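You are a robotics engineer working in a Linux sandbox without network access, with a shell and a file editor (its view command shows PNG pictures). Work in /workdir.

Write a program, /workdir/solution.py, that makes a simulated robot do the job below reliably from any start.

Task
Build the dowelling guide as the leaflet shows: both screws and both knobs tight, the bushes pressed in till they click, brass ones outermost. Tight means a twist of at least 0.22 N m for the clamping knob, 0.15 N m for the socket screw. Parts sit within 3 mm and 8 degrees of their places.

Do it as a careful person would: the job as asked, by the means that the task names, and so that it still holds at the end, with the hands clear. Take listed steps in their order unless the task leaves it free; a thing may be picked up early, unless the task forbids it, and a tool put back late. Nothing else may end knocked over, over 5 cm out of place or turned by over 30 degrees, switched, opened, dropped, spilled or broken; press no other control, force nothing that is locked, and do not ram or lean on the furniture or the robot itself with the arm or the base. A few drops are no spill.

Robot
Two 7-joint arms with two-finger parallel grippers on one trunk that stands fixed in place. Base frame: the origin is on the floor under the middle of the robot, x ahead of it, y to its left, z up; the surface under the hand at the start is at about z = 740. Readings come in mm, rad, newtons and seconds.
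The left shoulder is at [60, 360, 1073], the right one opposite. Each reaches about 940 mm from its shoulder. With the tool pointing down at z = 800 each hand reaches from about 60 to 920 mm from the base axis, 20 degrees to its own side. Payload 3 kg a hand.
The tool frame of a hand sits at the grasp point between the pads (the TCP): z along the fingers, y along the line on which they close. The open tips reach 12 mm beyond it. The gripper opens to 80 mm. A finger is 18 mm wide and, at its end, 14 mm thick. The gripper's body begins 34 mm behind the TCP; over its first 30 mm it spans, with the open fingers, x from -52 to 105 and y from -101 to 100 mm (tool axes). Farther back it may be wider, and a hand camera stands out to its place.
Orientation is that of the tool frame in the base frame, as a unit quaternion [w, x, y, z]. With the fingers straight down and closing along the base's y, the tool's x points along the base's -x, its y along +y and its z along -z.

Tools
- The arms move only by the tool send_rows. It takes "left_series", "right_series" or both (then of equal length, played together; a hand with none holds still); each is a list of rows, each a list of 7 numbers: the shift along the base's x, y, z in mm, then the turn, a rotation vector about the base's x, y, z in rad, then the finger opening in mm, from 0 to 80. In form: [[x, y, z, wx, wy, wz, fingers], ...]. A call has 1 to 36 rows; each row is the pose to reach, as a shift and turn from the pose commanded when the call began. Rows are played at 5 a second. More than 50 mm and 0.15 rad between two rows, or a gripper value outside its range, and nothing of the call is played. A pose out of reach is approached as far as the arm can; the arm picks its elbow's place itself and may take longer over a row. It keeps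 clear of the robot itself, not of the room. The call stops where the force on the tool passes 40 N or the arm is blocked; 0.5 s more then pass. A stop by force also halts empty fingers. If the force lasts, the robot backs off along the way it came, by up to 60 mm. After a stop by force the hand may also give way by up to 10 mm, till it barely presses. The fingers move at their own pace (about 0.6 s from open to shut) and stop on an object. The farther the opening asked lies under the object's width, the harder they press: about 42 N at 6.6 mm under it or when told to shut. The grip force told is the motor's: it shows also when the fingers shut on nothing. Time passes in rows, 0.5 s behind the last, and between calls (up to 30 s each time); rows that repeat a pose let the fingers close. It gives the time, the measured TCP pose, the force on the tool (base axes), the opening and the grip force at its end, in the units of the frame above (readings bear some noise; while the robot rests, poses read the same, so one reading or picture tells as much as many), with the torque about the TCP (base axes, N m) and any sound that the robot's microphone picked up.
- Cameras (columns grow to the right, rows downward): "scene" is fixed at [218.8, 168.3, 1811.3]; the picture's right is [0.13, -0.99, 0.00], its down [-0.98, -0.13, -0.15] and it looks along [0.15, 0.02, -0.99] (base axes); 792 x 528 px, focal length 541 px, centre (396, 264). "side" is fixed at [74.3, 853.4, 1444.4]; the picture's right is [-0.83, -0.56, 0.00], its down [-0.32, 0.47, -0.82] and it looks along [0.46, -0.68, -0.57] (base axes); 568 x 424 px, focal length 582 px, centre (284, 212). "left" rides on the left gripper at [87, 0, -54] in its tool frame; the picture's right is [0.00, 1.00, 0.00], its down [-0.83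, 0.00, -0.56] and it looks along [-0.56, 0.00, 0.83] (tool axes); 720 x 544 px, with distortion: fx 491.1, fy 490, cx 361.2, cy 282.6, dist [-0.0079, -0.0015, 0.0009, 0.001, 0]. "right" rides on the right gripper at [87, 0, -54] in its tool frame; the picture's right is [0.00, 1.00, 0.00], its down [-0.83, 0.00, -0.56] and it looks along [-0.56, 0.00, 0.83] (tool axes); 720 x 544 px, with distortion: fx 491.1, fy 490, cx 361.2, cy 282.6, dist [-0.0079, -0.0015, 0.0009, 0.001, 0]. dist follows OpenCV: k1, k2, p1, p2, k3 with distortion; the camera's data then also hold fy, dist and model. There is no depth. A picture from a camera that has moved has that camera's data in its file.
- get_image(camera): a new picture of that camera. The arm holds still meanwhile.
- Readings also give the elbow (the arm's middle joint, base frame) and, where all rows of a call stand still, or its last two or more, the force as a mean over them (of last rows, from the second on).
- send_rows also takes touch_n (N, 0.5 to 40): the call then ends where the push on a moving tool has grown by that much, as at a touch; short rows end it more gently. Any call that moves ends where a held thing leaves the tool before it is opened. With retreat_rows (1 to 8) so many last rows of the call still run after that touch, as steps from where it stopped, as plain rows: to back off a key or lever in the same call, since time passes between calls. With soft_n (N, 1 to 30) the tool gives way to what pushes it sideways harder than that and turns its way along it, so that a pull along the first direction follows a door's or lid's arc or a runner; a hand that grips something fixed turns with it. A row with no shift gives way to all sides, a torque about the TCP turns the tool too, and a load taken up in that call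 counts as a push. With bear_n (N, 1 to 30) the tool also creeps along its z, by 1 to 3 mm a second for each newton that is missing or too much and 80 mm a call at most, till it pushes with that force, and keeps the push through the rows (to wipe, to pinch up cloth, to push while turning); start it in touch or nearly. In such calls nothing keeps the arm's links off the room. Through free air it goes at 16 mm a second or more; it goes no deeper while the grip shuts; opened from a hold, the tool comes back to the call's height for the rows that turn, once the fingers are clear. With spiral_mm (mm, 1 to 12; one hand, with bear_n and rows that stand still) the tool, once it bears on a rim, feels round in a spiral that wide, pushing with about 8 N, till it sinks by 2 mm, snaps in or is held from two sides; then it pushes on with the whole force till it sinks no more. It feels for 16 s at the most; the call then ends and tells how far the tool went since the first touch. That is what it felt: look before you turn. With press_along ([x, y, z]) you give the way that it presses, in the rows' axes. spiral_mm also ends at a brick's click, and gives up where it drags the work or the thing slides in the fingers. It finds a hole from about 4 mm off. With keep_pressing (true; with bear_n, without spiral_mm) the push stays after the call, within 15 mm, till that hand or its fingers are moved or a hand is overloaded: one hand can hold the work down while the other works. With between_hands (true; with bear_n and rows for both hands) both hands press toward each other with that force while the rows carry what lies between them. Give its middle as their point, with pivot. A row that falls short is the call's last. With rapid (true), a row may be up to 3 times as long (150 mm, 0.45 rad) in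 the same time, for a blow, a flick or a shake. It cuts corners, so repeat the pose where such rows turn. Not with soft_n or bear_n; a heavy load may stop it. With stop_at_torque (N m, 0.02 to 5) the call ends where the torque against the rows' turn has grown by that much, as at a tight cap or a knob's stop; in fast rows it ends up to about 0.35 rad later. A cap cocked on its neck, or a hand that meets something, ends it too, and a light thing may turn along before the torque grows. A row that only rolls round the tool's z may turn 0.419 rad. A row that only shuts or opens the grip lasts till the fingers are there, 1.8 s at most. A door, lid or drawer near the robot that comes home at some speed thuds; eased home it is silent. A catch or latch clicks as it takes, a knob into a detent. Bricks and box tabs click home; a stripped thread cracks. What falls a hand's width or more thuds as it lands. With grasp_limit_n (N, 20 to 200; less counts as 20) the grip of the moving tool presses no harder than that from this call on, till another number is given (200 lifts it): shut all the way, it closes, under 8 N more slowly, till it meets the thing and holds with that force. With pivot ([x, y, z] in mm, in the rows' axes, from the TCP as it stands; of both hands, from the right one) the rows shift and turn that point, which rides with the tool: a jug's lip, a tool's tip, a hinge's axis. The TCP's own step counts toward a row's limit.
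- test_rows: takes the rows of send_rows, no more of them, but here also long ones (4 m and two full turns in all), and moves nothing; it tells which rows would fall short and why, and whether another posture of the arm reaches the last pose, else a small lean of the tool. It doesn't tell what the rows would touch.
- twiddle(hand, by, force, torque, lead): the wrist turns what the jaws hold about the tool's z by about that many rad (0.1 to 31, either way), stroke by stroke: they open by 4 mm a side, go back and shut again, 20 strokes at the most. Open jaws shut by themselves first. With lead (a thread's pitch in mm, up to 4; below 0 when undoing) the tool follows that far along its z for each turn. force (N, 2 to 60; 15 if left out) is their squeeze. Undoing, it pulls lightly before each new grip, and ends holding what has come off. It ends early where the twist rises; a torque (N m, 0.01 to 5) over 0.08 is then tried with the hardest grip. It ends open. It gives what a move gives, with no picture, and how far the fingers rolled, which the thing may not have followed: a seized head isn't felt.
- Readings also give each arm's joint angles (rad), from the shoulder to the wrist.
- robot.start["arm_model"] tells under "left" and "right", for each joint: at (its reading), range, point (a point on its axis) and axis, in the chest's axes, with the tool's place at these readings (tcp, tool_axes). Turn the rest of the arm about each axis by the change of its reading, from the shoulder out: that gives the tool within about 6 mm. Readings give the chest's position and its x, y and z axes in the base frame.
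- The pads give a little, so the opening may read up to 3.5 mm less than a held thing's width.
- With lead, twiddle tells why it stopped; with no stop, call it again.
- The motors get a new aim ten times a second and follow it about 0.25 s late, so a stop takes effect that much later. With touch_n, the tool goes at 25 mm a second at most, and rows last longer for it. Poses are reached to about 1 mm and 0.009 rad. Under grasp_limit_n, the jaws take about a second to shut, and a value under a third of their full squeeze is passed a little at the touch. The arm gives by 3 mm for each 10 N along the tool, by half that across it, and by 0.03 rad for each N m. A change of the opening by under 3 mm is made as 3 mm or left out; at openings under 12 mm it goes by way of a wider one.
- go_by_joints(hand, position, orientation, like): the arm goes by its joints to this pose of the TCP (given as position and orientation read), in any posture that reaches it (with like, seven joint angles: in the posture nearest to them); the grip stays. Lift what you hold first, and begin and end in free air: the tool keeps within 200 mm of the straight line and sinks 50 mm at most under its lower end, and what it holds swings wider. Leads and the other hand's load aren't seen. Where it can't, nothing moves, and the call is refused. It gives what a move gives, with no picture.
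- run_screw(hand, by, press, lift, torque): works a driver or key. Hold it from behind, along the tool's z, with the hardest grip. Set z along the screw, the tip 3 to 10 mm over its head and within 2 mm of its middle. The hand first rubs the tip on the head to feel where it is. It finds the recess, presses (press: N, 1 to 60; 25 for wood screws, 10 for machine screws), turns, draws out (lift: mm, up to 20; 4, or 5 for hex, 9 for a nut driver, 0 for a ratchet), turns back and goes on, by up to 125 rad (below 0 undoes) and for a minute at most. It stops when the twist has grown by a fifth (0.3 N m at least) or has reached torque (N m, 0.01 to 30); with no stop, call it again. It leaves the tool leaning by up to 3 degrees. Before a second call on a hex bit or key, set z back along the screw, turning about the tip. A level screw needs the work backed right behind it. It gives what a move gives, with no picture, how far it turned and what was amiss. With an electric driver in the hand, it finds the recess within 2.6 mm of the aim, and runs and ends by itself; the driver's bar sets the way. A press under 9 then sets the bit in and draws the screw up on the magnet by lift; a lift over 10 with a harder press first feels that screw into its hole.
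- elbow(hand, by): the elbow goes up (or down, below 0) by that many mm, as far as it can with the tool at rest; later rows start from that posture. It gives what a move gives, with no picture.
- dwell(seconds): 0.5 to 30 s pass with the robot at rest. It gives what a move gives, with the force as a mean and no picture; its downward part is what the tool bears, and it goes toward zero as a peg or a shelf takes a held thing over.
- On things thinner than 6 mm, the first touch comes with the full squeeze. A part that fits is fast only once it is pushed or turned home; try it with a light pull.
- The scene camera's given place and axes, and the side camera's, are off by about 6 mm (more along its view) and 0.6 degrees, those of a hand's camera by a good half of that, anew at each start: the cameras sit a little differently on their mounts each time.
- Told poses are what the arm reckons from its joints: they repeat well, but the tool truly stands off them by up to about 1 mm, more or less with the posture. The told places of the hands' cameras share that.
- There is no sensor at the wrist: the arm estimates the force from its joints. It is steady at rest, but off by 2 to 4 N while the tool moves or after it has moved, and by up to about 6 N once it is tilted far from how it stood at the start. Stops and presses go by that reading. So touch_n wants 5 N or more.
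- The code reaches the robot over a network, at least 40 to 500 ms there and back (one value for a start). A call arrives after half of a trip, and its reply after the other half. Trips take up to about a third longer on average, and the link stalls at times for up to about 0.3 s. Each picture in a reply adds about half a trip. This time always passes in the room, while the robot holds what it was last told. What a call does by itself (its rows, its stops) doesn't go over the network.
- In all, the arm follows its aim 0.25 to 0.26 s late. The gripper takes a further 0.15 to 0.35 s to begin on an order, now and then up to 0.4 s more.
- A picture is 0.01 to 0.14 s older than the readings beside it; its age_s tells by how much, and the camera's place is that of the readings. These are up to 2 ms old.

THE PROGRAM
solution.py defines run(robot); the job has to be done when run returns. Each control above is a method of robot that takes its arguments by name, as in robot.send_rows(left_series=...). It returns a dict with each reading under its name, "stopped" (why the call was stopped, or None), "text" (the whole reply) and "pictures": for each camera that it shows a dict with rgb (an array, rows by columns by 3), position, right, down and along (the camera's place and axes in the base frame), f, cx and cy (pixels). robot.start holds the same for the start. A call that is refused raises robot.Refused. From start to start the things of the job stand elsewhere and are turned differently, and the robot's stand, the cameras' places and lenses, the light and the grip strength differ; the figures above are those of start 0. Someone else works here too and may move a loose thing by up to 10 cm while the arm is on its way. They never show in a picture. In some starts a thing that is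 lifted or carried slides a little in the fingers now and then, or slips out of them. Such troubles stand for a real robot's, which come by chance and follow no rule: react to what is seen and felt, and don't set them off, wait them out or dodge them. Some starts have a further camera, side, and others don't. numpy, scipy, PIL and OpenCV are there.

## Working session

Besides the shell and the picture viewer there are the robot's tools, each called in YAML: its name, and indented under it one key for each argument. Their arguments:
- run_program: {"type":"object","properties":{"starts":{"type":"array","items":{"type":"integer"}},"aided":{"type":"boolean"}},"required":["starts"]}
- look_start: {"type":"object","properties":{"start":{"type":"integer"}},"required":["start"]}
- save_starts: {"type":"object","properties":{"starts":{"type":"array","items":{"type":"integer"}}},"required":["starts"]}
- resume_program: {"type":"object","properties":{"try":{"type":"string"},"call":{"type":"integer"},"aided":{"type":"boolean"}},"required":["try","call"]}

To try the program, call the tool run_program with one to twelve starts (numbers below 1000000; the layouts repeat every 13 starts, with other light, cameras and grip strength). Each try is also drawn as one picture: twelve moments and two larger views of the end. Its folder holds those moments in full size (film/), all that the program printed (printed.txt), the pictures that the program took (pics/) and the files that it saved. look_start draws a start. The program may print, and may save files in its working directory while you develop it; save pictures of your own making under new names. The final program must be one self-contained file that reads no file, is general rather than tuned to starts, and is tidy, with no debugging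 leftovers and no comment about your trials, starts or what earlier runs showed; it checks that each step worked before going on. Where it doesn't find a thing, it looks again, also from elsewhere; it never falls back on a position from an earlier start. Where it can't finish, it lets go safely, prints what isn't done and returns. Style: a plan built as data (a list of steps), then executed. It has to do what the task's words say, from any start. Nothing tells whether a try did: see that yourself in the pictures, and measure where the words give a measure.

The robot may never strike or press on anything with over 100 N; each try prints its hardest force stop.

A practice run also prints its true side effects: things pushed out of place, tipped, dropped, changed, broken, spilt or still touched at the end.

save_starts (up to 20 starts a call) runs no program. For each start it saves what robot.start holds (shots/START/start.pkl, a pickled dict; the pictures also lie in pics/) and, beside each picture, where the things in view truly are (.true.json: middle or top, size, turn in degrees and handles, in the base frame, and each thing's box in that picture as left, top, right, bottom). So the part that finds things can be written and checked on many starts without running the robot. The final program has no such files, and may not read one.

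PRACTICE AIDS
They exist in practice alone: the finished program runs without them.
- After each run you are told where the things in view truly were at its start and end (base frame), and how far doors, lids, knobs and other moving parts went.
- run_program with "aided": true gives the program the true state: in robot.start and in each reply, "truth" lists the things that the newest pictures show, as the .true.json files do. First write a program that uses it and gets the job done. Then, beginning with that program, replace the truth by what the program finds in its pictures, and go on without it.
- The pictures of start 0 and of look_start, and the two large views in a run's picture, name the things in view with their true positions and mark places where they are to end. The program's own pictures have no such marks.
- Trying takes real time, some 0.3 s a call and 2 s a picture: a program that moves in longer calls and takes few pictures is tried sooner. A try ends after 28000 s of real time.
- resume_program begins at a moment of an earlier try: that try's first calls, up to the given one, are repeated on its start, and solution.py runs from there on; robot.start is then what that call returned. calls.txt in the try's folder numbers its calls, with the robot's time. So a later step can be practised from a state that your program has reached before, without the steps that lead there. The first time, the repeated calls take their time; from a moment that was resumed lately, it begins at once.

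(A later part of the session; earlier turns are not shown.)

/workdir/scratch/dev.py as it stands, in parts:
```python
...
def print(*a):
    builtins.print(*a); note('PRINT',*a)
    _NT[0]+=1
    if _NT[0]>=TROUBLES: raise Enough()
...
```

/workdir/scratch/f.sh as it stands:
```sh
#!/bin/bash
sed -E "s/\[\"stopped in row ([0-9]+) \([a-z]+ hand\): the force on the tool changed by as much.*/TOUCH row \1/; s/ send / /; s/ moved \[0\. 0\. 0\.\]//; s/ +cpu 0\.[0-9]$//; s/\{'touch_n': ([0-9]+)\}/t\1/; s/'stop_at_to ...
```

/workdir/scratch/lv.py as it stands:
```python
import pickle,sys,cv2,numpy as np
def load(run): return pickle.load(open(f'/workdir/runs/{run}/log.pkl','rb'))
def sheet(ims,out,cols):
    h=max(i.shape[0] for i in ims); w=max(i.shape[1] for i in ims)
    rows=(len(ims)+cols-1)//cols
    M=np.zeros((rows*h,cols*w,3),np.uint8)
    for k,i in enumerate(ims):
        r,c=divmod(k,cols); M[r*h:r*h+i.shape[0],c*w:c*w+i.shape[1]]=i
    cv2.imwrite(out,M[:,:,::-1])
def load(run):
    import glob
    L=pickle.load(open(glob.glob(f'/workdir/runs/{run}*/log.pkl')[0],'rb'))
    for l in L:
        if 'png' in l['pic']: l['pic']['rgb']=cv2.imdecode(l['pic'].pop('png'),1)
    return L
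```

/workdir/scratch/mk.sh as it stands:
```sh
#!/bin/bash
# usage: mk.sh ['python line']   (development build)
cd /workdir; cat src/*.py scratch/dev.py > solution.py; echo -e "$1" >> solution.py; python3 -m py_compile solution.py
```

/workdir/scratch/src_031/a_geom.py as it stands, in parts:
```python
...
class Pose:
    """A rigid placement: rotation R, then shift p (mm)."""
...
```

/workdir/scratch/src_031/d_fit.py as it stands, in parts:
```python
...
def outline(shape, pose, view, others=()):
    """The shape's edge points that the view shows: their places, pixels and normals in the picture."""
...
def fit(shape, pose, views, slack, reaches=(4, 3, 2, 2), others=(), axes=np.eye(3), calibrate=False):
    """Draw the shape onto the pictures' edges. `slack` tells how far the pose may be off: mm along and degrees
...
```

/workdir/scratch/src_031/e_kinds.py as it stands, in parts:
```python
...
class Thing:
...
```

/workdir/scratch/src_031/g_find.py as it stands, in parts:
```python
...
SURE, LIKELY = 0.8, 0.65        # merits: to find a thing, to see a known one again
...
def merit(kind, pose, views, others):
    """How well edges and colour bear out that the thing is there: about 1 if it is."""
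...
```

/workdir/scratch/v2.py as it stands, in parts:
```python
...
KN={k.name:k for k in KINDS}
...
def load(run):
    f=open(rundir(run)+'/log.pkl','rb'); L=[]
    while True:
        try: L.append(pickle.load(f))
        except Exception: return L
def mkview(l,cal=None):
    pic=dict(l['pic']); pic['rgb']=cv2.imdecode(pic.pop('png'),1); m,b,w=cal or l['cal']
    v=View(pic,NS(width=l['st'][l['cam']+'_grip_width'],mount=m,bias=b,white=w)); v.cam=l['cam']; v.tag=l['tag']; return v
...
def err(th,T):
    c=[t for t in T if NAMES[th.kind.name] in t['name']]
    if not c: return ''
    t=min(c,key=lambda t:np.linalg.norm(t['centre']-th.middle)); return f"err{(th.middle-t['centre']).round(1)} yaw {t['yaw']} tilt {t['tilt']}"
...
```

```bash
cd /workdir; cat > scratch/w1.py <<'EOF'
exec(open('/workdir/scratch/v2.py').read())
for run in sys.argv[1:]:
    L=load(run)
    for i,l in enumerate(L):
        if l['tag'] not in ('pick','aim_at'): continue
        held=[d for d in l['world'] if l['cam'] in d[4]]
        if not held: continue
        n,p,R,_,_=held[0]; kind=KN[n]; prior=Pose(p,R); v=mkview(l)
        w,x,y,z=l['st'][l['cam']+'_orientation']; HR=Rotation.from_quat([x,y,z,w]).as_matrix()
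        if len(outline(kind.shape,prior,v)[0])<24: continue
        firm=(0.4,0.4,1,1.5,4,1.5) if kind.grips[0].thin else (0.25,0.2,1,0.3,2,0.3)
        a=fit(kind.shape,prior,[v],firm,(10,6,4,3,3),(),HR); ma=merit(kind,a,[v],())
        if ma>SURE: continue
        b=fit(kind.shape,prior,[v],(0.4,0.4,1,4,4,3),(10,6,4,3,3),(),HR); mb=merit(kind,b,[v],())
        if mb-0.06>ma:
            print(run,i,l['tag'],n,f'{ma:.2f} {mb:.2f} tilts {a.tilt:.1f} {b.tilt:.1f}',err(Thing(kind,a),l['truth']),'|',err(Thing(kind,b),l['truth']).split(' yaw')[0])
EOF
timeout 500 python3 scratch/w1.py 031_start66 031_start68 031_start69 031_start70 031_start71 031_start74 031_start75 031_start77
```

```text
031_start66 121 pick knob 0.73 0.85 tilts 3.7 3.9 err[-0.7 -0.1 -0.8] yaw -98.0 tilt 0 | err[-0.8  0.2 -0.5]
031_start68 120 pick knob 0.56 0.68 tilts 44.9 46.7 err[-1.2 -1.1  0. ] yaw -104.0 tilt 49 | err[-1.3 -1.   0.4]
031_start68 125 pick knob 0.55 0.94 tilts 48.6 52.1 err[-0.4 -1.5  1. ] yaw -108.0 tilt 52 | err[-0.6 -0.6  1.5]
031_start68 126 aim_at knob 0.46 0.76 tilts 0.7 5.7 err[ 2.1 -0.9  0.4] yaw 2.0 tilt 7 | err[ 1.5 -1.4  0.5]
031_start68 127 aim_at knob 0.37 0.67 tilts 0.4 6.0 err[ 1.8 -1.1  0.8] yaw 3.0 tilt 7 | err[ 1.2 -1.8  0.9]
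031_start68 134 aim_at brass bush 0.78 0.88 tilts 0.2 1.4 err[-0.1  0.8 -0. ] yaw -114.0 tilt 1 | err[-0.   0.7 -0.1]
031_start69 40 pick socket screw 0.72 1.12 tilts 89.7 85.2 err[0.4 0.1 0.6] yaw -99.0 tilt 82 | err[0.6 0.6 0.7]
031_start70 115 pick knob 0.79 0.86 tilts 0.2 1.0 err[-0.5  0.2  0.3] yaw 100.0 tilt 0 | err[-0.4  0.1  0.2]
031_start70 140 aim_at brass bush 0.78 0.87 tilts 2.8 2.9 err[ 0.4 -0.3 -0.5] yaw -23.0 tilt 2 | err[ 0.3 -0.2 -0.6]
031_start71 84 aim_at socket screw 0.51 0.68 tilts 0.7 5.0 err[ 1.7 -0.1 -0.4] yaw -92.0 tilt 1 | err[ 1.8 -0.1 -0.3]
031_start71 156 aim_at steel bush 0.79 0.87 tilts 0.2 1.6 err[-0.1  0.8 -0.6] yaw -98.0 tilt 1 | err[-0.2  0.7 -0.7]
031_start71 162 aim_at steel bush 0.78 0.92 tilts 0.3 2.0 err[-0.1 -0.  -0.5] yaw 2.0 tilt 1 | err[-0.3  0.  -0.6]
031_start71 163 aim_at steel bush 0.79 0.90 tilts 0.5 1.9 err[-0.3  0.2 -0.2] yaw 2.0 tilt 1 | err[-0.3  0.2 -0.1]
031_start74 71 pick spacer 0.43 1.07 tilts 1.6 1.9 err[-0.  -1.1  0.5] yaw 122.0 tilt 0 | err[ 0.2 -0.8  0.3]
031_start74 72 aim_at spacer 0.74 0.97 tilts 0.6 0.5 err[ 0.  -1.1  0.8] yaw 90.0 tilt 1 | err[ 0.2 -0.7  0.3]
031_start74 73 aim_at spacer 0.76 0.85 tilts 0.2 0.7 err[ 0.2 -0.6  1.1] yaw 90.0 tilt 2 | err[ 0.2 -0.3  0.8]
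031_start74 76 pick spacer 0.71 0.79 tilts 0.7 1.1 err[0.8 0.9 0.3] yaw -175.0 tilt 0 | err[0.8 0.8 0.2]
031_start74 77 aim_at spacer 0.60 0.93 tilts 0.1 0.7 err[1.  0.4 0.5] yaw -180.0 tilt 1 | err[0.2 0.3 0.4]
031_start74 78 aim_at spacer 0.69 0.80 tilts 0.4 0.2 err[-0.1  0.9  0.2] yaw -180.0 tilt 1 | err[-0.5  0.7  0.1]
031_start75 48 pick stop bar 0.57 1.28 tilts 16.1 2.2 err[ 1.4 -0.2  0.3] yaw -92.0 tilt 179 | err[ 1.3 -0.1 -0.2]
031_start75 49 aim_at stop bar 0.58 1.16 tilts 0.2 13.2 err[ 1.3 -0.6  0.3] yaw -90.0 tilt 165 | err[ 0.9 -0.3  0.3]
031_start75 50 aim_at stop bar 0.66 1.32 tilts 1.4 14.9 err[ 0.7 -1.1  0. ] yaw -90.0 tilt 165 | err[-0.2 -1.1  0.3]
031_start75 173 aim_at knob 0.63 0.69 tilts 2.5 3.2 err[-0.2 -0.4 -0.9] yaw -10.0 tilt 1 | err[-0.2 -0.2 -0.7]
031_start75 174 aim_at knob 0.71 0.80 tilts 0.7 3.6 err[ 0.1 -0.5  0.1] yaw -10.0 tilt 1 | err[ 0.3 -0.8  0.7]
031_start77 72 aim_at spacer 0.65 0.79 tilts 1.8 2.5 err[-0.8 -1.1  1.5] yaw 178.0 tilt 1 | err[-0.8 -0.8  1. ]
031_start77 73 aim_at spacer 0.76 0.84 tilts 0.2 0.5 err[-0.3 -0.3  1. ] yaw 179.0 tilt 2 | err[-0.4 -0.1  0.9]
031_start77 127 pick knob 0.28 0.51 tilts 8.3 1.0 err[ 0.9 -0.   0.3] yaw -86.0 tilt 0 | err[ 1.   0.6 -0.6]
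```

```bash
cd /workdir; scratch/mk.sh 'LIMIT=7000; TROUBLES=9'
```

```text
(no output)
```

run_program:
  starts: [78,79,80,81,82,83,84,85]
  aided: true

```text
start 78: the program ran to its end; ended at 1464 s after 889 calls; force stops 3, the hardest at 45 N; side effects: none; picture: runs/032_start78/film.png
truly, at the start (base frame, mm): dowelling guide base middle [481.0, 115.0, 788.0], turned -90.0 degrees; aluminium stop bar middle [576.0, 126.0, 761.0], turned -86.0 degrees; blue guide plate middle [382.0, 115.0, 757.0], turned -90.0 degrees; spacer block middle [345.0, 270.0, 763.0], turned -128.0 degrees; wide washer middle [492.0, 300.0, 767.0], turned -90.0 degrees; spacer block middle [620.0, -22.0, 754.0], turned 90.0 degrees; wide washer middle [548.0, 300.0, 767.0], turned -90.0 degrees; clamping knob middle [423.0, 313.0, 765.0], turned 9.0 degrees; socket screw middle [627.0, 123.0, 746.0], turned 168.0 degrees; clamping knob middle [286.0, 197.0, 765.0], turned -164.0 degrees; socket screw middle [332.0, -100.0, 757.0], turned -105.0 degrees; brass bush middle [265.0, 75.0, 753.0], turned -3.0 degrees; steel bush middle [263.0, -12.0, 753.0], turned 12.0 degrees; steel bush middle [530.0, 249.0, 762.0], turned 71.0 degrees; brass bush middle [324.0, -6.0, 762.0], turned -56.0 degrees; t-handle hex key middle [582.0, -75.0, 810.0], turned -90.0 degrees
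truly, at the end (base frame, mm): dowelling guide base middle [481.0, 116.0, 788.0], turned -92.0 degrees; aluminium stop bar middle [509.0, 115.0, 784.0], turned -92.0 degrees; blue guide plate middle [462.0, 117.0, 805.0], turned -92.0 degrees; spacer block middle [465.0, 202.0, 789.0], turned 177.0 degrees; wide washer middle [465.0, 202.0, 811.0], turned 170.0 degrees; spacer block middle [458.0, 30.0, 789.0], turned -93.0 degrees; wide washer middle [458.0, 31.0, 811.0], turned 178.0 degrees; clamping knob middle [465.0, 203.0, 825.0], turned -48.0 degrees; socket screw middle [511.0, 161.0, 785.0], turned -139.0 degrees; clamping knob middle [458.0, 31.0, 825.0], turned 156.0 degrees; socket screw middle [508.0, 69.0, 785.0], turned -77.0 degrees; brass bush middle [464.0, 171.0, 810.0], turned -22.0 degrees; steel bush middle [462.0, 135.0, 810.0], turned 22.0 degrees; steel bush middle [461.0, 99.0, 810.0], turned 109.0 degrees; brass bush middle [459.0, 63.0, 810.0], turned -25.0 degrees; pale filler stick middle [366.0, 457.0, 765.0], turned 90.0 degrees
press a brass bush in: the brass bush slipped out of the left hand
The dowelling guide is built.
last step 23 calls 889 sim 1463.5 real 2632 cpu 123

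start 79: the program ran to its end; ended at 1676 s after 976 calls; force stops 4, the hardest at 46 N; side effects: none; picture: runs/032_start79/film.png
truly, at the start (base frame, mm): dowelling guide base middle [539.0, 47.0, 788.0], turned -79.0 degrees; aluminium stop bar middle [670.0, 105.0, 752.0], turned -92.0 degrees; blue guide plate middle [432.0, 65.0, 757.0], turned -90.0 degrees; spacer block middle [329.0, 210.0, 763.0], turned 40.0 degrees; wide washer middle [542.0, 250.0, 767.0], turned -90.0 degrees; spacer block middle [319.0, -166.0, 761.0], turned 107.0 degrees; wide washer middle [598.0, 250.0, 767.0], turned -90.0 degrees; clamping knob middle [474.0, 245.0, 765.0], turned -98.0 degrees; socket screw middle [295.0, -80.0, 746.0], turned -61.0 degrees; clamping knob middle [366.0, 40.0, 765.0], turned -173.0 degrees; socket screw middle [522.0, -92.0, 757.0], turned -108.0 degrees; brass bush middle [448.0, -149.0, 762.0], turned -112.0 degrees; steel bush middle [313.0, 298.0, 753.0], turned -65.0 degrees; steel bush middle [283.0, 143.0, 750.0], turned 68.0 degrees; brass bush middle [647.0, -38.0, 762.0], turned -90.0 degrees; t-handle hex key middle [632.0, -125.0, 810.0], turned -90.0 degrees
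truly, at the end (base frame, mm): dowelling guide base middle [544.0, 44.0, 788.0], turned -82.0 degrees; aluminium stop bar middle [572.0, 47.0, 784.0], turned -82.0 degrees; blue guide plate middle [525.0, 41.0, 805.0], turned -82.0 degrees; spacer block middle [513.0, 126.0, 789.0], turned 98.0 degrees; wide washer middle [513.0, 127.0, 811.0], turned -127.0 degrees; spacer block middle [536.0, -44.0, 789.0], turned 8.0 degrees; wide washer middle [536.0, -44.0, 811.0], turned -154.0 degrees; clamping knob middle [513.0, 126.0, 825.0], turned 160.0 degrees; socket screw middle [578.0, 2.0, 785.0], turned 127.0 degrees; clamping knob middle [536.0, -44.0, 825.0], turned 152.0 degrees; socket screw middle [566.0, 93.0, 785.0], turned 174.0 degrees; brass bush middle [517.0, 94.0, 810.0], turned -72.0 degrees; steel bush middle [522.0, 59.0, 810.0], turned -114.0 degrees; steel bush middle [527.0, 23.0, 810.0], turned 61.0 degrees; brass bush middle [532.0, -13.0, 810.0], turned -21.0 degrees; pale filler stick middle [416.0, 407.0, 765.0], turned 90.0 degrees
press a steel bush in: the fingers shut to 17.1 mm on the steel bush
The dowelling guide is built.
last step 23 calls 976 sim 1675.7 real 2620 cpu 210

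start 80: the program ran to its end; ended at 2587 s after 1420 calls; force stops 1, the hardest at 43 N; side effects: dowel bush2 is still touched; picture: runs/032_start80/film.png
truly, at the start (base frame, mm): dowelling guide base middle [581.0, -85.0, 788.0], turned -90.0 degrees; aluminium stop bar middle [675.0, -85.0, 761.0], turned -90.0 degrees; blue guide plate middle [482.0, -85.0, 757.0], turned -90.0 degrees; spacer block middle [717.0, 129.0, 758.0], turned -151.0 degrees; wide washer middle [592.0, 100.0, 767.0], turned -90.0 degrees; spacer block middle [359.0, -296.0, 754.0], turned 177.0 degrees; wide washer middle [648.0, 100.0, 767.0], turned -90.0 degrees; clamping knob middle [471.0, 154.0, 765.0], turned -150.0 degrees; socket screw middle [489.0, -217.0, 757.0], turned -173.0 degrees; clamping knob middle [340.0, -142.0, 759.0], turned -93.0 degrees; socket screw middle [567.0, 62.0, 757.0], turned 61.0 degrees; brass bush middle [496.0, 82.0, 762.0], turned 37.0 degrees; steel bush middle [425.0, 87.0, 762.0], turned -16.0 degrees; steel bush middle [435.0, -195.0, 762.0], turned 89.0 degrees; brass bush middle [603.0, 50.0, 762.0], turned -112.0 degrees; t-handle hex key middle [682.0, -275.0, 810.0], turned -90.0 degrees
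truly, at the end (base frame, mm): dowelling guide base middle [579.0, -82.0, 788.0], turned -94.0 degrees; aluminium stop bar middle [606.0, -84.0, 784.0], turned -94.0 degrees; blue guide plate middle [559.0, -81.0, 805.0], turned -94.0 degrees; spacer block middle [566.0, 5.0, 789.0], turned -94.0 degrees; wide washer middle [566.0, 5.0, 811.0], turned 93.0 degrees; spacer block middle [552.0, -166.0, 789.0], turned -95.0 degrees; wide washer middle [552.0, -167.0, 811.0], turned 176.0 degrees; clamping knob middle [565.0, 5.0, 825.0], turned -161.0 degrees; socket screw middle [610.0, -38.0, 785.0], turned -177.0 degrees; clamping knob middle [552.0, -166.0, 825.0], turned -93.0 degrees; socket screw middle [603.0, -130.0, 785.0], turned -78.0 degrees; brass bush middle [497.0, 82.0, 762.0], turned 37.0 degrees; steel bush middle [560.0, -63.0, 830.0], turned -97.0 degrees; steel bush middle [560.0, -63.0, 810.0], turned 138.0 degrees; brass bush middle [563.0, -27.0, 810.0], turned -71.0 degrees; parts board middle [541.0, -85.0, 747.0], turned -90.0 degrees
press a brass bush in: the brass bush does not sit in the fingers as it should
press a steel bush in: the steel bush does not sit in its place
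press a steel bush in: the right hand did not get to its place: it stays off its aim
press a steel bush in: the left hand did not get to its place: it stays off its aim
press a steel bush in: the left hand did not get to its place: it stays off its aim
press a steel bush in: the left hand did not get to its place: it stays off its aim
press a steel bush in: the left hand did not get to its place: it stays off its aim
press a steel bush in: the left hand did not get to its place: it stays off its aim
press a steel bush in: the left hand did not get to its place: it stays off its aim
last step 19 calls 1420 sim 2586.9 real 3473 cpu 275

start 81: the program ran to its end; ended at 3758 s after 2400 calls; force stops 0; side effects: none; picture: runs/032_start81/film.png
truly, at the start (base frame, mm): dowelling guide base middle [481.0, 115.0, 788.0], turned -90.0 degrees; aluminium stop bar middle [575.0, 115.0, 761.0], turned -90.0 degrees; blue guide plate middle [382.0, 115.0, 757.0], turned -90.0 degrees; spacer block middle [269.0, 324.0, 761.0], turned 65.0 degrees; wide washer middle [492.0, 300.0, 767.0], turned -90.0 degrees; spacer block middle [310.0, -50.0, 763.0], turned -85.0 degrees; wide washer middle [548.0, 300.0, 767.0], turned -90.0 degrees; clamping knob middle [365.0, 260.0, 765.0], turned 94.0 degrees; socket screw middle [643.0, 145.0, 745.0], turned 52.0 degrees; clamping knob middle [646.0, -1.0, 755.0], turned -103.0 degrees; socket screw middle [262.0, 143.0, 748.0], turned -54.0 degrees; brass bush middle [581.0, 230.0, 762.0], turned -57.0 degrees; steel bush middle [265.0, -58.0, 753.0], turned 127.0 degrees; steel bush middle [239.0, 11.0, 750.0], turned 15.0 degrees; brass bush middle [263.0, 184.0, 753.0], turned -29.0 degrees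; t-handle hex key middle [582.0, -75.0, 810.0], turned -90.0 degrees
truly, at the end (base frame, mm): dowelling guide base middle [481.0, 115.0, 788.0], turned -90.0 degrees; aluminium stop bar middle [509.0, 115.0, 784.0], turned -90.0 degrees; blue guide plate middle [382.0, 115.0, 757.0], turned -90.0 degrees; spacer block middle [269.0, 324.0, 761.0], turned 65.0 degrees; wide washer middle [492.0, 300.0, 767.0], turned -90.0 degrees; spacer block middle [310.0, -50.0, 763.0], turned -85.0 degrees; wide washer middle [548.0, 300.0, 767.0], turned -90.0 degrees; clamping knob middle [365.0, 260.0, 765.0], turned 94.0 degrees; socket screw middle [509.0, 69.0, 785.0], turned -92.0 degrees; clamping knob middle [646.0, -1.0, 755.0], turned -103.0 degrees; socket screw middle [216.0, 6.0, 51.0], turned -167.0 degrees; brass bush middle [581.0, 230.0, 762.0], turned -57.0 degrees; steel bush middle [265.0, -58.0, 753.0], turned 127.0 degrees; steel bush middle [239.0, 11.0, 750.0], turned 15.0 degrees; brass bush middle [263.0, 184.0, 753.0], turned -29.0 degrees; caddy middle [442.0, -251.0, 755.0], turned -90.0 degrees
set a socket screw in the bar: the socket screw slipped out of the right hand
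set a socket screw in the bar: not to be found: socket screw
set a socket screw in the bar: not to be found: socket screw
set a socket screw in the bar: not to be found: socket screw
set a socket screw in the bar: not to be found: socket screw
set a socket screw in the bar: not to be found: socket screw
set a socket screw in the bar: not to be found: socket screw
set a socket screw in the bar: not to be found: socket screw
set a socket screw in the bar: not to be found: socket screw
last step 4 calls 2400 sim 3757.3 real 3755 cpu 472

start 82: the program ran to its end; ended at 1803 s after 871 calls; force stops 4, the hardest at 46 N; side effects: none; picture: runs/032_start82/film.png
truly, at the start (base frame, mm): dowelling guide base middle [531.0, -85.0, 788.0], turned -90.0 degrees; aluminium stop bar middle [641.0, -48.0, 761.0], turned 54.0 degrees; blue guide plate middle [432.0, -85.0, 757.0], turned -90.0 degrees; spacer block middle [341.0, 48.0, 763.0], turned 158.0 degrees; wide washer middle [542.0, 100.0, 767.0], turned -90.0 degrees; spacer block middle [359.0, -190.0, 763.0], turned -10.0 degrees; wide washer middle [598.0, 100.0, 767.0], turned -90.0 degrees; clamping knob middle [405.0, 146.0, 765.0], turned 76.0 degrees; socket screw middle [672.0, -143.0, 748.0], turned -99.0 degrees; clamping knob middle [342.0, -247.0, 765.0], turned -117.0 degrees; socket screw middle [542.0, -231.0, 757.0], turned -30.0 degrees; brass bush middle [604.0, 51.0, 762.0], turned -111.0 degrees; steel bush middle [290.0, -77.0, 750.0], turned -14.0 degrees; steel bush middle [334.0, -147.0, 762.0], turned -95.0 degrees; brass bush middle [665.0, -208.0, 753.0], turned -107.0 degrees; t-handle hex key middle [632.0, -275.0, 810.0], turned -90.0 degrees
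truly, at the end (base frame, mm): dowelling guide base middle [537.0, -84.0, 788.0], turned -92.0 degrees; aluminium stop bar middle [564.0, -85.0, 784.0], turned 89.0 degrees; blue guide plate middle [517.0, -84.0, 805.0], turned -91.0 degrees; spacer block middle [519.0, 2.0, 789.0], turned 179.0 degrees; wide washer middle [519.0, 2.0, 811.0], turned -172.0 degrees; spacer block middle [514.0, -170.0, 789.0], turned -3.0 degrees; wide washer middle [514.0, -170.0, 811.0], turned -162.0 degrees; clamping knob middle [519.0, 2.0, 825.0], turned 31.0 degrees; socket screw middle [566.0, -39.0, 785.0], turned -104.0 degrees; clamping knob middle [514.0, -170.0, 825.0], turned -158.0 degrees; socket screw middle [563.0, -131.0, 785.0], turned 80.0 degrees; brass bush middle [518.0, -30.0, 810.0], turned -94.0 degrees; steel bush middle [517.0, -66.0, 810.0], turned 152.0 degrees; steel bush middle [516.0, -102.0, 810.0], turned -54.0 degrees; brass bush middle [515.0, -138.0, 810.0], turned -10.0 degrees; caddy middle [492.0, -451.0, 755.0], turned -90.0 degrees
The dowelling guide is built.
last step 23 calls 871 sim 1803.2 real 2849 cpu 147

start 83: the program ran to its end; ended at 1817 s after 1096 calls; force stops 7, the hardest at 55 N; side effects: none; picture: runs/032_start83/film.png
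truly, at the start (base frame, mm): dowelling guide base middle [531.0, 65.0, 788.0], turned -90.0 degrees; aluminium stop bar middle [643.0, 112.0, 761.0], turned -71.0 degrees; blue guide plate middle [432.0, 65.0, 757.0], turned -90.0 degrees; spacer block middle [313.0, 188.0, 758.0], turned 134.0 degrees; wide washer middle [542.0, 250.0, 767.0], turned -90.0 degrees; spacer block middle [299.0, 126.0, 753.0], turned 14.0 degrees; wide washer middle [598.0, 250.0, 767.0], turned -90.0 degrees; clamping knob middle [415.0, 299.0, 765.0], turned 45.0 degrees; socket screw middle [460.0, -170.0, 757.0], turned -179.0 degrees; clamping knob middle [447.0, -92.0, 765.0], turned 100.0 degrees; socket screw middle [611.0, -44.0, 757.0], turned -11.0 degrees; brass bush middle [284.0, 61.0, 750.0], turned -109.0 degrees; steel bush middle [338.0, -18.0, 762.0], turned 13.0 degrees; steel bush middle [460.0, 199.0, 762.0], turned 98.0 degrees; brass bush middle [673.0, 2.0, 753.0], turned -97.0 degrees; t-handle hex key middle [632.0, -125.0, 810.0], turned -90.0 degrees
truly, at the end (base frame, mm): dowelling guide base middle [519.0, 75.0, 788.0], turned -115.0 degrees; aluminium stop bar middle [545.0, 63.0, 784.0], turned -115.0 degrees; blue guide plate middle [501.0, 84.0, 805.0], turned -115.0 degrees; spacer block middle [538.0, 161.0, 789.0], turned -117.0 degrees; wide washer middle [538.0, 161.0, 811.0], turned 161.0 degrees; spacer block middle [465.0, 6.0, 789.0], turned -26.0 degrees; wide washer middle [465.0, 6.0, 811.0], turned 147.0 degrees; clamping knob middle [538.0, 161.0, 825.0], turned -62.0 degrees; socket screw middle [525.0, 21.0, 785.0], turned -161.0 degrees; clamping knob middle [465.0, 6.0, 825.0], turned 128.0 degrees; socket screw middle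 [564.0, 105.0, 785.0], turned 92.0 degrees; brass bush middle [478.0, 35.0, 810.0], turned -94.0 degrees; steel bush middle [509.0, 100.0, 810.0], turned 57.0 degrees; steel bush middle [494.0, 67.0, 810.0], turned 175.0 degrees; brass bush middle [524.0, 132.0, 810.0], turned 134.0 degrees; cork rubbing block middle [422.0, 473.0, 758.0], turned -82.0 degrees
tighten a socket screw: the socket screw is not to be seen in its place
press a steel bush in: the steel bush is no longer where it was
press a steel bush in: the steel bush is no longer where it was
press a brass bush in: the brass bush does not sit in its place
The brass bush sits flush, but no click was heard.
The dowelling guide is built.
last step 23 calls 1096 sim 1816.8 real 2907 cpu 134

start 84: the program ran to its end; ended at 1535 s after 958 calls; force stops 3, the hardest at 46 N; side effects: none; picture: runs/032_start84/film.png
truly, at the start (base frame, mm): dowelling guide base middle [531.0, -35.0, 788.0], turned -90.0 degrees; aluminium stop bar middle [625.0, -35.0, 761.0], turned -90.0 degrees; blue guide plate middle [432.0, -35.0, 757.0], turned -90.0 degrees; spacer block middle [308.0, 103.0, 754.0], turned -94.0 degrees; wide washer middle [542.0, 150.0, 767.0], turned -90.0 degrees; spacer block middle [425.0, -209.0, 763.0], turned 33.0 degrees; wide washer middle [598.0, 150.0, 767.0], turned -90.0 degrees; clamping knob middle [315.0, 183.0, 756.0], turned 82.0 degrees; socket screw middle [540.0, -191.0, 757.0], turned 179.0 degrees; clamping knob middle [312.0, -114.0, 756.0], turned -88.0 degrees; socket screw middle [618.0, -146.0, 757.0], turned 92.0 degrees; brass bush middle [375.0, 170.0, 762.0], turned 78.0 degrees; steel bush middle [339.0, -2.0, 762.0], turned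 79.0 degrees; steel bush middle [356.0, -43.0, 762.0], turned -90.0 degrees; brass bush middle [500.0, -172.0, 762.0], turned -55.0 degrees; t-handle hex key middle [632.0, -225.0, 810.0], turned -90.0 degrees
truly, at the end (base frame, mm): dowelling guide base middle [527.0, -35.0, 788.0], turned -95.0 degrees; aluminium stop bar middle [555.0, -38.0, 784.0], turned -94.0 degrees; blue guide plate middle [507.0, -34.0, 805.0], turned -95.0 degrees; spacer block middle [514.0, 52.0, 789.0], turned 175.0 degrees; wide washer middle [514.0, 52.0, 811.0], turned 137.0 degrees; spacer block middle [500.0, -119.0, 789.0], turned -4.0 degrees; wide washer middle [500.0, -120.0, 811.0], turned 146.0 degrees; clamping knob middle [514.0, 52.0, 825.0], turned 83.0 degrees; socket screw middle [551.0, -84.0, 785.0], turned -59.0 degrees; clamping knob middle [500.0, -120.0, 825.0], turned -43.0 degrees; socket screw middle [559.0, 8.0, 785.0], turned -73.0 degrees; brass bush middle [512.0, 20.0, 810.0], turned 76.0 degrees; steel bush middle [509.0, -16.0, 810.0], turned -1.0 degrees; steel bush middle [506.0, -52.0, 810.0], turned -41.0 degrees; brass bush middle [503.0, -88.0, 810.0], turned -88.0 degrees; cork rubbing block middle [422.0, 373.0, 758.0], turned -82.0 degrees
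put a spacer on its stud: the spacer slipped out of the left hand
The dowelling guide is built.
last step 23 calls 958 sim 1535.4 real 2634 cpu 113

start 85: the program ran to its end; ended at 1817 s after 901 calls; force stops 2, the hardest at 45 N; side effects: none; picture: runs/032_start85/film.png
truly, at the start (base frame, mm): dowelling guide base middle [531.0, 65.0, 788.0], turned -90.0 degrees; aluminium stop bar middle [625.0, 65.0, 761.0], turned -90.0 degrees; blue guide plate middle [432.0, 65.0, 757.0], turned -90.0 degrees; spacer block middle [350.0, 266.0, 763.0], turned 83.0 degrees; wide washer middle [542.0, 250.0, 767.0], turned -90.0 degrees; spacer block middle [365.0, -3.0, 763.0], turned 12.0 degrees; wide washer middle [598.0, 250.0, 767.0], turned -90.0 degrees; clamping knob middle [409.0, 287.0, 765.0], turned -46.0 degrees; socket screw middle [604.0, -47.0, 757.0], turned 45.0 degrees; clamping knob middle [438.0, -84.0, 765.0], turned 44.0 degrees; socket screw middle [671.0, 62.0, 746.0], turned -77.0 degrees; brass bush middle [419.0, -170.0, 762.0], turned 133.0 degrees; steel bush middle [501.0, 205.0, 762.0], turned -67.0 degrees; steel bush middle [330.0, 95.0, 762.0], turned 5.0 degrees; brass bush middle [427.0, 198.0, 762.0], turned -94.0 degrees; t-handle hex key middle [632.0, -125.0, 810.0], turned -90.0 degrees
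truly, at the end (base frame, mm): dowelling guide base middle [543.0, 56.0, 788.0], turned -103.0 degrees; aluminium stop bar middle [571.0, 50.0, 784.0], turned -103.0 degrees; blue guide plate middle [524.0, 61.0, 805.0], turned -103.0 degrees; spacer block middle [542.0, 145.0, 789.0], turned 76.0 degrees; wide washer middle [543.0, 144.0, 811.0], turned 174.0 degrees; spacer block middle [505.0, -23.0, 789.0], turned -14.0 degrees; wide washer middle [505.0, -23.0, 811.0], turned 141.0 degrees; clamping knob middle [543.0, 144.0, 825.0], turned -108.0 degrees; socket screw middle [561.0, 5.0, 785.0], turned -102.0 degrees; clamping knob middle [505.0, -23.0, 825.0], turned 52.0 degrees; socket screw middle [581.0, 95.0, 785.0], turned 32.0 degrees; brass bush middle [512.0, 8.0, 810.0], turned 147.0 degrees; steel bush middle [520.0, 43.0, 810.0], turned -169.0 degrees; steel bush middle [528.0, 78.0, 810.0], turned -41.0 degrees; brass bush middle [535.0, 113.0, 810.0], turned -126.0 degrees; cork rubbing block middle [422.0, 473.0, 758.0], turned -82.0 degrees
set a socket screw in the bar: the fingers shut to 0.0 mm on the socket screw
tighten a knob: the knob is not to be seen in its place
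The dowelling guide is built.
last step 23 calls 901 sim 1817.0 real 2846 cpu 179
```

```bash
cd /workdir; grep -n "STEP\|PRINT" runs/032_start80/trace.txt | tail -22; grep -n "STEP\|PRINT" runs/032_start81/trace.txt | head
```

```text
396:STEP 7 tighten a socket screw call 306 t 653.4 real 1087
435:STEP 8 put the hex key back in its stand call 324 t 705.2 real 1227
457:STEP 9 put a spacer on its stud call 336 t 720.6 real 1263
495:STEP 10 put a spacer on its stud call 366 t 765.2 real 1324
537:STEP 11 put the guide plate on the studs call 400 t 822.4 real 1396
567:STEP 12 put a washer on its stud call 421 t 852.8 real 1450
599:STEP 13 put a washer on its stud call 443 t 890.9 real 1513
627:STEP 14 set a knob on its stud call 461 t 918.8 real 1550
657:STEP 15 tighten a knob call 482 t 950.6 real 1582
754:STEP 16 set a knob on its stud call 576 t 1119.7 real 1957
809:STEP 17 tighten a knob call 621 t 1202.5 real 2046
888:STEP 18 press a brass bush in call 696 t 1341.2 real 2362
919:PRINT press a brass bush in: the brass bush does not sit in the fingers as it should
1023:STEP 19 press a steel bush in call 792 t 1502.3 real 2531
1072:PRINT press a steel bush in: the steel bush does not sit in its place
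1145:PRINT press a steel bush in: the right hand did not get to its place: it stays off its aim
1250:PRINT press a steel bush in: the left hand did not get to its place: it stays off its aim
1360:PRINT press a steel bush in: the left hand did not get to its place: it stays off its aim
1466:PRINT press a steel bush in: the left hand did not get to its place: it stays off its aim
1577:PRINT press a steel bush in: the left hand did not get to its place: it stays off its aim
1673:PRINT press a steel bush in: the left hand did not get to its place: it stays off its aim
1783:PRINT press a steel bush in: the left hand did not get to its place: it stays off its aim
1:STEP 0 find the base and the parts call 0 t 0.0 real 0
79:STEP 1 lay the stop bar in the recess call 57 t 77.6 real 162
107:STEP 2 set a socket screw in the bar call 76 t 132.9 real 213
136:PRINT set a socket screw in the bar: the socket screw slipped out of the right hand
396:PRINT set a socket screw in the bar: not to be found: socket screw
539:STEP 3 run a socket screw in call 485 t 838.4 real 1050
584:STEP 4 set a socket screw in the bar call 525 t 923.6 real 1270
780:PRINT set a socket screw in the bar: not to be found: socket screw
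1072:PRINT set a socket screw in the bar: not to be found: socket screw
1462:PRINT set a socket screw in the bar: not to be found: socket screw
```

```bash
cd /workdir; sed -n 888,920p runs/032_start80/trace.txt | scratch/f.sh 200; echo ...; sed -n 1023,1146p runs/032_start80/trace.txt | grep -v "pic .* photograph" | grep -vE "^   #[0-9]+ [0-9.]+ send [lr] [0-9]+  p\[(4[0-9][0-9]|[0-9.]+), [-0-9.]+, 10[0-9][0-9]" | scratch/f.sh 200
```

```text
STEP 18 press a brass bush in call 696 t 1341.2 real 2362
plan_pick cost 27.7 left p[605.5  48.3 775.7] lean 21 yaw -90 held[ 2.   1.1 25.8] psi 15 w 19.8 o 35.8  cpu 8.2
   #698 1355.3 r 20  p[440.3, -469.3, 1040.0] F[-0.6, 0.1, 0.3] T0.02 w49.5 
   #700 1359.0 l 13  p[606.5, 51.2, 872.9] F[-2.8, 0.7, 2.7] T0.18 w29.7 
   #701 pic 133 left inspect
   #703 1363.4 l 15  p[605.0, 45.5, 872.4] F[-0.6, 0.3, 1.3] T0.22 w29.7 
   #704 pic 134 left inspect
   #706 1367.8 l 15  p[599.4, 48.6, 873.5] F[-1.1, -0.9, 1.0] T0.1 w29.7 
   #707 pic 135 left inspect
inspect True brass bush [603.5  49.5 760.9] yaw -116.8 tilt 2.5 err[-0.5 -0.5 -1.1] yaw -112.0 tilt 0 moved [ 0.1 -0.7  1. ] [0.99, 0.88]
plan_pick cost 24.5 left p[605.   47.9 776.8] lean 19 yaw -92 held[-0.6  2.2 25.8] psi 15 w 19.8 o 31.8  cpu 7.8
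   #709 1377.5 l 2  p[599.2, 48.8, 875.2] F[-2.1, 0.0, 1.4] T0.02 w29.7 
   #710 1382.2 l 20  p[611.4, 59.3, 816.3] F[-0.7, 1.3, 3.0] T0.05 w32.7 
   #711 pic 136 left approach
refit True brass bush [603.2  49.5 761. ] yaw 164.2 tilt 2.7 err[-0.8 -0.5 -1. ] yaw -112.0 tilt 0 moved [-0.2 -0.   0. ] [1.02]
   #712 1383.9 l 3  p[609.8, 56.4, 805.6] F[-0.3, -0.3, 1.7] T0.0 w32.7 
   #713 1386.3 l 8 t7 p[604.6, 47.8, 776.5] F[-0.7, 0.7, 2.2] T0.16 w32.7 
   #714 1387.6 l 1  p[604.6, 48.0, 776.5] F[-0.8, 0.7, 1.8] T0.1 w17.8 
   #715 1389.7 l 7  p[604.8, 48.2, 826.2] F[-1.5, 0.2, 1.9] T0.0 w17.8 
   #716 pic 137 left pick
refit_load brass bush [602.8  49.9 811.8] yaw 161.3 tilt 9.0 err[-1.2 -0.1 -0.2] yaw -115.0 tilt 11 grasp [ 5.4  0.2 13.6] rot 15.6  [0.91]
plan_put cost 9.5 left p[561.3 -27.8 825.5] lean 16 yaw -94 held[-0.2  1.5 24.5] psi 16 w 19 o 27
plan_put cost 9.5 left p[561.3 -27.8 825.5] lean 16 yaw -94 held[-0.2  1.5 24.5] psi 16 w 19 o 27
   #718 1392.8 l 8  p[561.1, -29.2, 877.7] F[-2.6, -0.7, 1.3] T0.21 w17.8 
   #719 pic 138 left aim_at
refit_load brass bush [561.3 -27.1 863.3] yaw 160.7 tilt 1.5 err[-0.7 -0.1 -0.7] yaw -117.0 tilt 3 grasp [ 5.3  0.1 13.6] rot 17.0  [0.88]
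refit True base [576.9 -81.3 788. ] yaw -4.5 tilt 0.0 err[-1.1  0.7 -0. ] yaw -94.0 tilt 0 moved [-0.6  0.1 -0. ] [1.04]
refit True guide plate [557.  -80.1 805. ] yaw -4.5 tilt 0.0 err[-1.   0.9 -0. ] yaw -94.0 tilt 0 moved [ 0.  -0.1 -0. ] [1.15]
   #720 1395.3 l 6  p[561.0, -27.8, 839.1] F[-1.0, -0.8, 1.1] T0.12 w17.8 
   #721 pic 139 left aim_at
refit_load RAISED [0.16, 0.17, 0.08, 0.09, 0.01]
PRINT press a brass bush in: the brass bush does not sit in the fingers as it should
   #723 1402.2 l 27  p[460.9, -35.3, 799.7] F[-3.3, 2.1, 1.2] T-0.03 w17.8 
...
STEP 19 press a steel bush in call 792 t 1502.3 real 2531
plan_pick cost 8.9 left p[ 434.2 -195.2  774.5] lean 4 yaw -111 held[ 0.  0. 24.] psi 0 w 19.8 o 31.8  cpu 4.5
   #794 1511.2 r 14  p[430.4, -192.2, 872.9] F[-0.3, -0.7, 1.1] T0.01 w30.0 
   #795 pic 162 right inspect
   #797 1515.5 r 15  p[436.2, -189.3, 873.4] F[-1.5, -1.9, 0.9] T-0.1 w30.0 
   #798 pic 163 right inspect
   #800 1519.9 r 15  p[439.1, -196.4, 873.9] F[-1.0, -0.7, 1.5] T-0.11 w30.0 
   #801 pic 164 right inspect
inspect True steel bush [ 436.  -195.4  761.9] yaw 0.9 tilt 0.0 err[-0.  -0.4 -0.1] yaw 89.0 tilt 0 moved [ 1.2 -1.2  1.4] [0.77, 0.75, 0.82, 0.78, 0.79, 0.75] cpu 1.4
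plan_pick cost 8.1 left p[ 436.  -195.4  776. ] lean 0 yaw -119 held[ 0.  0. 24.] psi 0 w 19.8 o 31.8  cpu 3.9
   #805 1533.7 l 23  p[436.0, -195.8, 818.0] F[-2.0, 0.2, 1.1] T0.12 w31.7 
   #806 pic 165 left approach
refit True steel bush [ 435.8 -194.4  761.9] yaw 0.7 tilt 0.0 err[-0.2  0.6 -0.1] yaw 89.0 tilt 0 moved [-0.2  1.  -0. ] [0.81]
   #807 1535.4 l 3  p[436.2, -195.2, 805.9] F[-1.3, 1.0, 1.7] T0.13 w31.7 
   #808 1537.5 l 7 t7 p[435.3, -195.2, 775.7] F[-2.2, -0.6, 1.4] T0.05 w31.7 
   #809 1538.9 l 1  p[435.4, -195.2, 775.7] F[-1.9, -0.8, 1.6] T0.04 w17.8 
   #810 1541.0 l 7  p[435.3, -194.9, 825.4] F[-4.4, 0.3, 2.5] T0.0 w17.8 
   #811 pic 166 left pick
refit_load steel bush [ 435.7 -194.3  811.5] yaw 0.8 tilt 0.7 err[-0.3  0.7  0.5] yaw 83.0 tilt 0 grasp [ 0.2  0.4 14. ] rot 0.7  [0.91]
plan_put cost 2.1 left p[558.7 -62.1 824.9] lean 1 yaw -64 held[-0.4  0.2 23.9] psi 1 w 19 o 31
plan_put cost 2.1 left p[558.7 -62.1 824.9] lean 1 yaw -64 held[-0.4  0.2 23.9] psi 1 w 19 o 31
   #813 1544.9 l 12  p[558.8, -62.8, 877.1] F[-1.1, -0.1, 1.3] T0.01 w17.8 
   #814 pic 167 left aim_at
refit_load steel bush [558.7 -62.  863.3] yaw 55.2 tilt 0.3 err[-0.3  1.   0.3] yaw 138.0 tilt 0 grasp [ 0.2  0.  13.9] rot 0.2  [0.82]
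refit True base [577.2 -81.1 788. ] yaw -4.5 tilt 0.0 err[-0.8 -0.1 -0. ] yaw -94.0 tilt 0 moved [-0.2  0.1  0. ] [1.06]
refit True guide plate [557.3 -79.9 805. ] yaw -4.5 tilt 0.0 err[-0.7  0.1 -0. ] yaw -94.0 tilt 0 moved [-0.1 -0.2  0. ] [1.13]
   #815 1547.3 l 6  p[558.6, -62.7, 839.2] F[-3.1, -0.6, 2.0] T0.03 w17.8 
   #816 pic 168 left aim_at
refit_load steel bush [559.  -62.  825.3] yaw 55.6 tilt 2.1 err[-1.   1.   0.3] yaw 138.0 tilt 0 grasp [ 0.   0.4 13.9] rot 1.5  [0.98]
refit True base [577.6 -81.  788. ] yaw -4.5 tilt 0.0 err[-0.4 -0.  -0. ] yaw -94.0 tilt 0 moved [0.4 0.1 0. ] [0.98]
refit True guide plate [557.7 -79.8 805. ] yaw -4.5 tilt 0.0 err[-0.3  0.2 -0. ] yaw -94.0 tilt 0 moved [-0.1  0.1  0. ] [1.15]
   #817 1548.9 l 2  p[558.9, -62.7, 838.9] F[-2.7, -1.2, 1.7] T0.05 w17.8 
   #818 1550.6 l 5 t7 p[558.9, -62.9, 825.5] F[-4.1, 1.3, 2.0] T0.03 w17.8 TOUCH row 5
   #819 1551.9 l 2 t7 p[559.0, -62.9, 825.5] F[-3.6, 1.3, 3.0] T-0.02 w17.8 TOUCH row 2
   #820 1553.2 l 1  p[559.0, -62.9, 825.4] F[-2.9, 0.5, 2.5] T-0.03 w30.7 
   #821 1554.9 l 5  p[559.1, -62.9, 869.7] F[-3.6, -0.6, 3.1] T-0.08 w30.7 
   #822 pic 169 left confirm
refit True base [577.3 -80.9 788. ] yaw -4.5 tilt 0.0 err[-0.7  1.1 -0. ] yaw -94.0 tilt 0 moved [-0.3  0.1  0. ] [1.09]
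refit True guide plate [557.4 -79.8 805. ] yaw -4.5 tilt 0.0 err[-0.6  0.2 -0. ] yaw -94.0 tilt 0 moved [ 0.  -0.1  0. ] [1.13]
refit False steel bush [558.8 -61.8 809.9] yaw 55.5 tilt 0.0 err[-1.2  1.2 -1.1] yaw 138.0 tilt 0 [0.63, 0.63]
   #826 1565.6 r 25  p[554.3, -60.8, 922.8] F[-1.9, -2.0, 1.0] T0.01 w30.0 
   #827 pic 170 right inspect
   #829 1569.9 r 15  p[560.0, -57.4, 923.1] F[-2.0, -0.4, 1.0] T-0.04 w30.0 
   #830 pic 171 right inspect
   #832 1574.3 r 15  p[562.6, -62.3, 922.7] F[-1.9, -0.9, 1.0] T-0.13 w30.0 
   #833 pic 172 right inspect
inspect False steel bush [558.8 -61.8 809.9] yaw 55.5 tilt 0.0 err[-1.2  1.2 -1.1] yaw 138.0 tilt 0 [0.6, 0.3, 0.32, 0.6, 0.6, 0.28] cpu 1.5
PRINT press a steel bush in: the steel bush does not sit in its place
   #858 1607.8 l 3  p[661.1, 49.3, 1118.4] F[-2.5, -1.0, 3.0] T0.09 w19.8 
survey 
      work board [539.7 -84.6 746. ] yaw -0.1 tilt 0.0 
      base [577.3 -80.9 788. ] yaw -4.5 tilt 0.0 err[-0.7  1.1 -0. ] yaw -94.0 tilt 0
      stand [ 616.5 -274.6  763. ] yaw -90.3 tilt 0.0 
      washer rest [619.9 100.1 759. ] yaw 89.7 tilt 0.0 
      guide plate [557.4 -79.8 805. ] yaw -4.5 tilt 0.0 err[-0.6  0.2 -0. ] yaw -94.0 tilt 0
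      stop bar [605.  -83.4 784. ] yaw -4.4 tilt 0.0 err[-1.   0.6 -0. ] yaw -94.0 tilt 0
      hex key [ 686.2 -274.4  810.2] yaw -0.3 tilt 4.9 
      knob [564.1   6.4 824.7] yaw -161.3 tilt 0.0 err[-0.9  0.4 -0.3] yaw -161.0 tilt 0
      brass bush [561.6 -25.9 809.9] yaw -154.5 tilt 0.0 err[-0.4  1.1 -0.1] yaw -71.0 tilt 0
      brass bush [496.3  82.  761.9] yaw -2.5 tilt 0.0 err[-0.7 -0.  -0.1] yaw 37.0 tilt 0
      washer [ 550.9 -165.7  811. ] yaw -93.9 tilt 0.0 err[-0.1  0.3 -0. ] yaw 177.0 tilt 0
      washer [564.6   6.  811. ] yaw -169.1 tilt 0.0 err[-0.4  1.  -0. ] yaw 93.0 tilt 0
      steel bush [424.5  87.3 761.9] yaw 2.4 tilt 0.0 err[-1.5  0.3 -0.1] yaw -16.0 tilt 0
      screw [ 601.6 -129.3  785.1] yaw 41.2 tilt 0.0 err[-0.4  0.7  0.1] yaw -78.0 tilt 0
      screw [608.4 -37.1 785. ] yaw 48.2 tilt 0.0 err[-0.6  0.9  0. ] yaw -177.0 tilt 0
      spacer [ 550.4 -165.4  789. ] yaw 175.2 tilt 0.0 err[-0.6  0.6 -0. ] yaw -95.0 tilt 0
      spacer [564.3   7.1 789. ] yaw 86.0 tilt 0.0 err[-0.7  1.1 -0. ] yaw -94.0 tilt 0
      knob [ 550.6 -165.1  824.7] yaw 146.9 tilt 0.0 err[-0.4  0.9 -0.3] yaw -93.0 tilt 0  [0.0, 0.0, 0.0, 0.47, 0.52, 0.53] cpu 11.5
plan_pick cost 5.5 right p[424.5  87.3 776. ] lean 0 yaw 92 held[ 0.  0. 24.] psi 0 w 19.8 o 31.8  cpu 2.8
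   #871 1640.4 r 20  p[424.1, 88.0, 817.5] F[-0.7, -0.4, 2.1] T0.12 w32.0 
   #872 pic 189 right approach
refit True steel bush [425.5  87.1 761.9] yaw 2.4 tilt 0.0 err[-0.5  0.1 -0.1] yaw -16.0 tilt 0 moved [ 1.  -0.2  0. ] [0.68, 0.66]
   #873 1642.2 r 3  p[425.0, 87.4, 806.5] F[-0.4, -0.1, 1.7] T0.03 w32.0 
   #874 1644.5 r 8 t7 p[426.0, 88.1, 776.3] F[-1.4, -0.7, 3.6] T0.21 w32.0 
   #875 1645.8 r 1  p[425.7, 88.5, 776.0] F[-1.8, -0.7, 3.9] T0.1 w17.8 
   #876 1648.0 r 7  p[425.8, 88.3, 826.3] F[-1.7, -0.2, 0.6] T-0.19 w17.8 
   #877 pic 190 right pick
refit_load steel bush [425.4  87.  812. ] yaw 2.4 tilt 0.9 err[ 0.4 -0.   0. ] yaw -19.0 tilt 0 grasp [ 0.6  0.4 14.2] rot 0.8  [0.85]
plan_put cost 0.7 right p[559.4 -61.7 825.1] lean 1 yaw 56 held[ 0.4  0.4 24.1] psi 1 w 19 o 31
plan_put cost 0.7 right p[559.4 -61.7 825.1] lean 1 yaw 56 held[ 0.4  0.4 24.1] psi 1 w 19 o 31
   #879 1651.4 r 10  p[559.5, -61.7, 876.9] F[-0.6, -0.8, 1.1] T0.02 w17.8 
   #880 pic 191 right aim_at
refit_load steel bush [558.6 -62.3 861.9] yaw -34.2 tilt 1.3 err[-0.4  0.7 -0.1] yaw -55.0 tilt 1 grasp [ 0.7  0.9 15. ] rot 0.6  [0.84]
refit True base [577.5 -81.2 788. ] yaw -4.5 tilt 0.0 err[-0.5  0.8 -0. ] yaw -94.0 tilt 0 moved [ 0.2 -0.2 -0. ] [0.91]
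refit True guide plate [557.6 -80.  805. ] yaw -4.5 tilt 0.0 err[-0.4 -0.  -0. ] yaw -94.0 tilt 0 moved [ 0. -0. -0.] [0.92]
   #881 1653.8 r 6  p[560.8, -60.6, 844.9] F[-3.2, -1.2, 11.0] T0.14 w17.8 
   #882 1654.9 r 2  p[560.6, -60.8, 843.0] F[-3.0, -1.6, 18.7] T-0.04 w17.8 ['heard: snap']
PRINT press a steel bush in: the right hand did not get to its place: it stays off its aim
   #884 1659.8 r 19  p[459.3, -55.4, 791.5] F[-0.4, 0.6, 1.4] T-0.03 w17.8 
```

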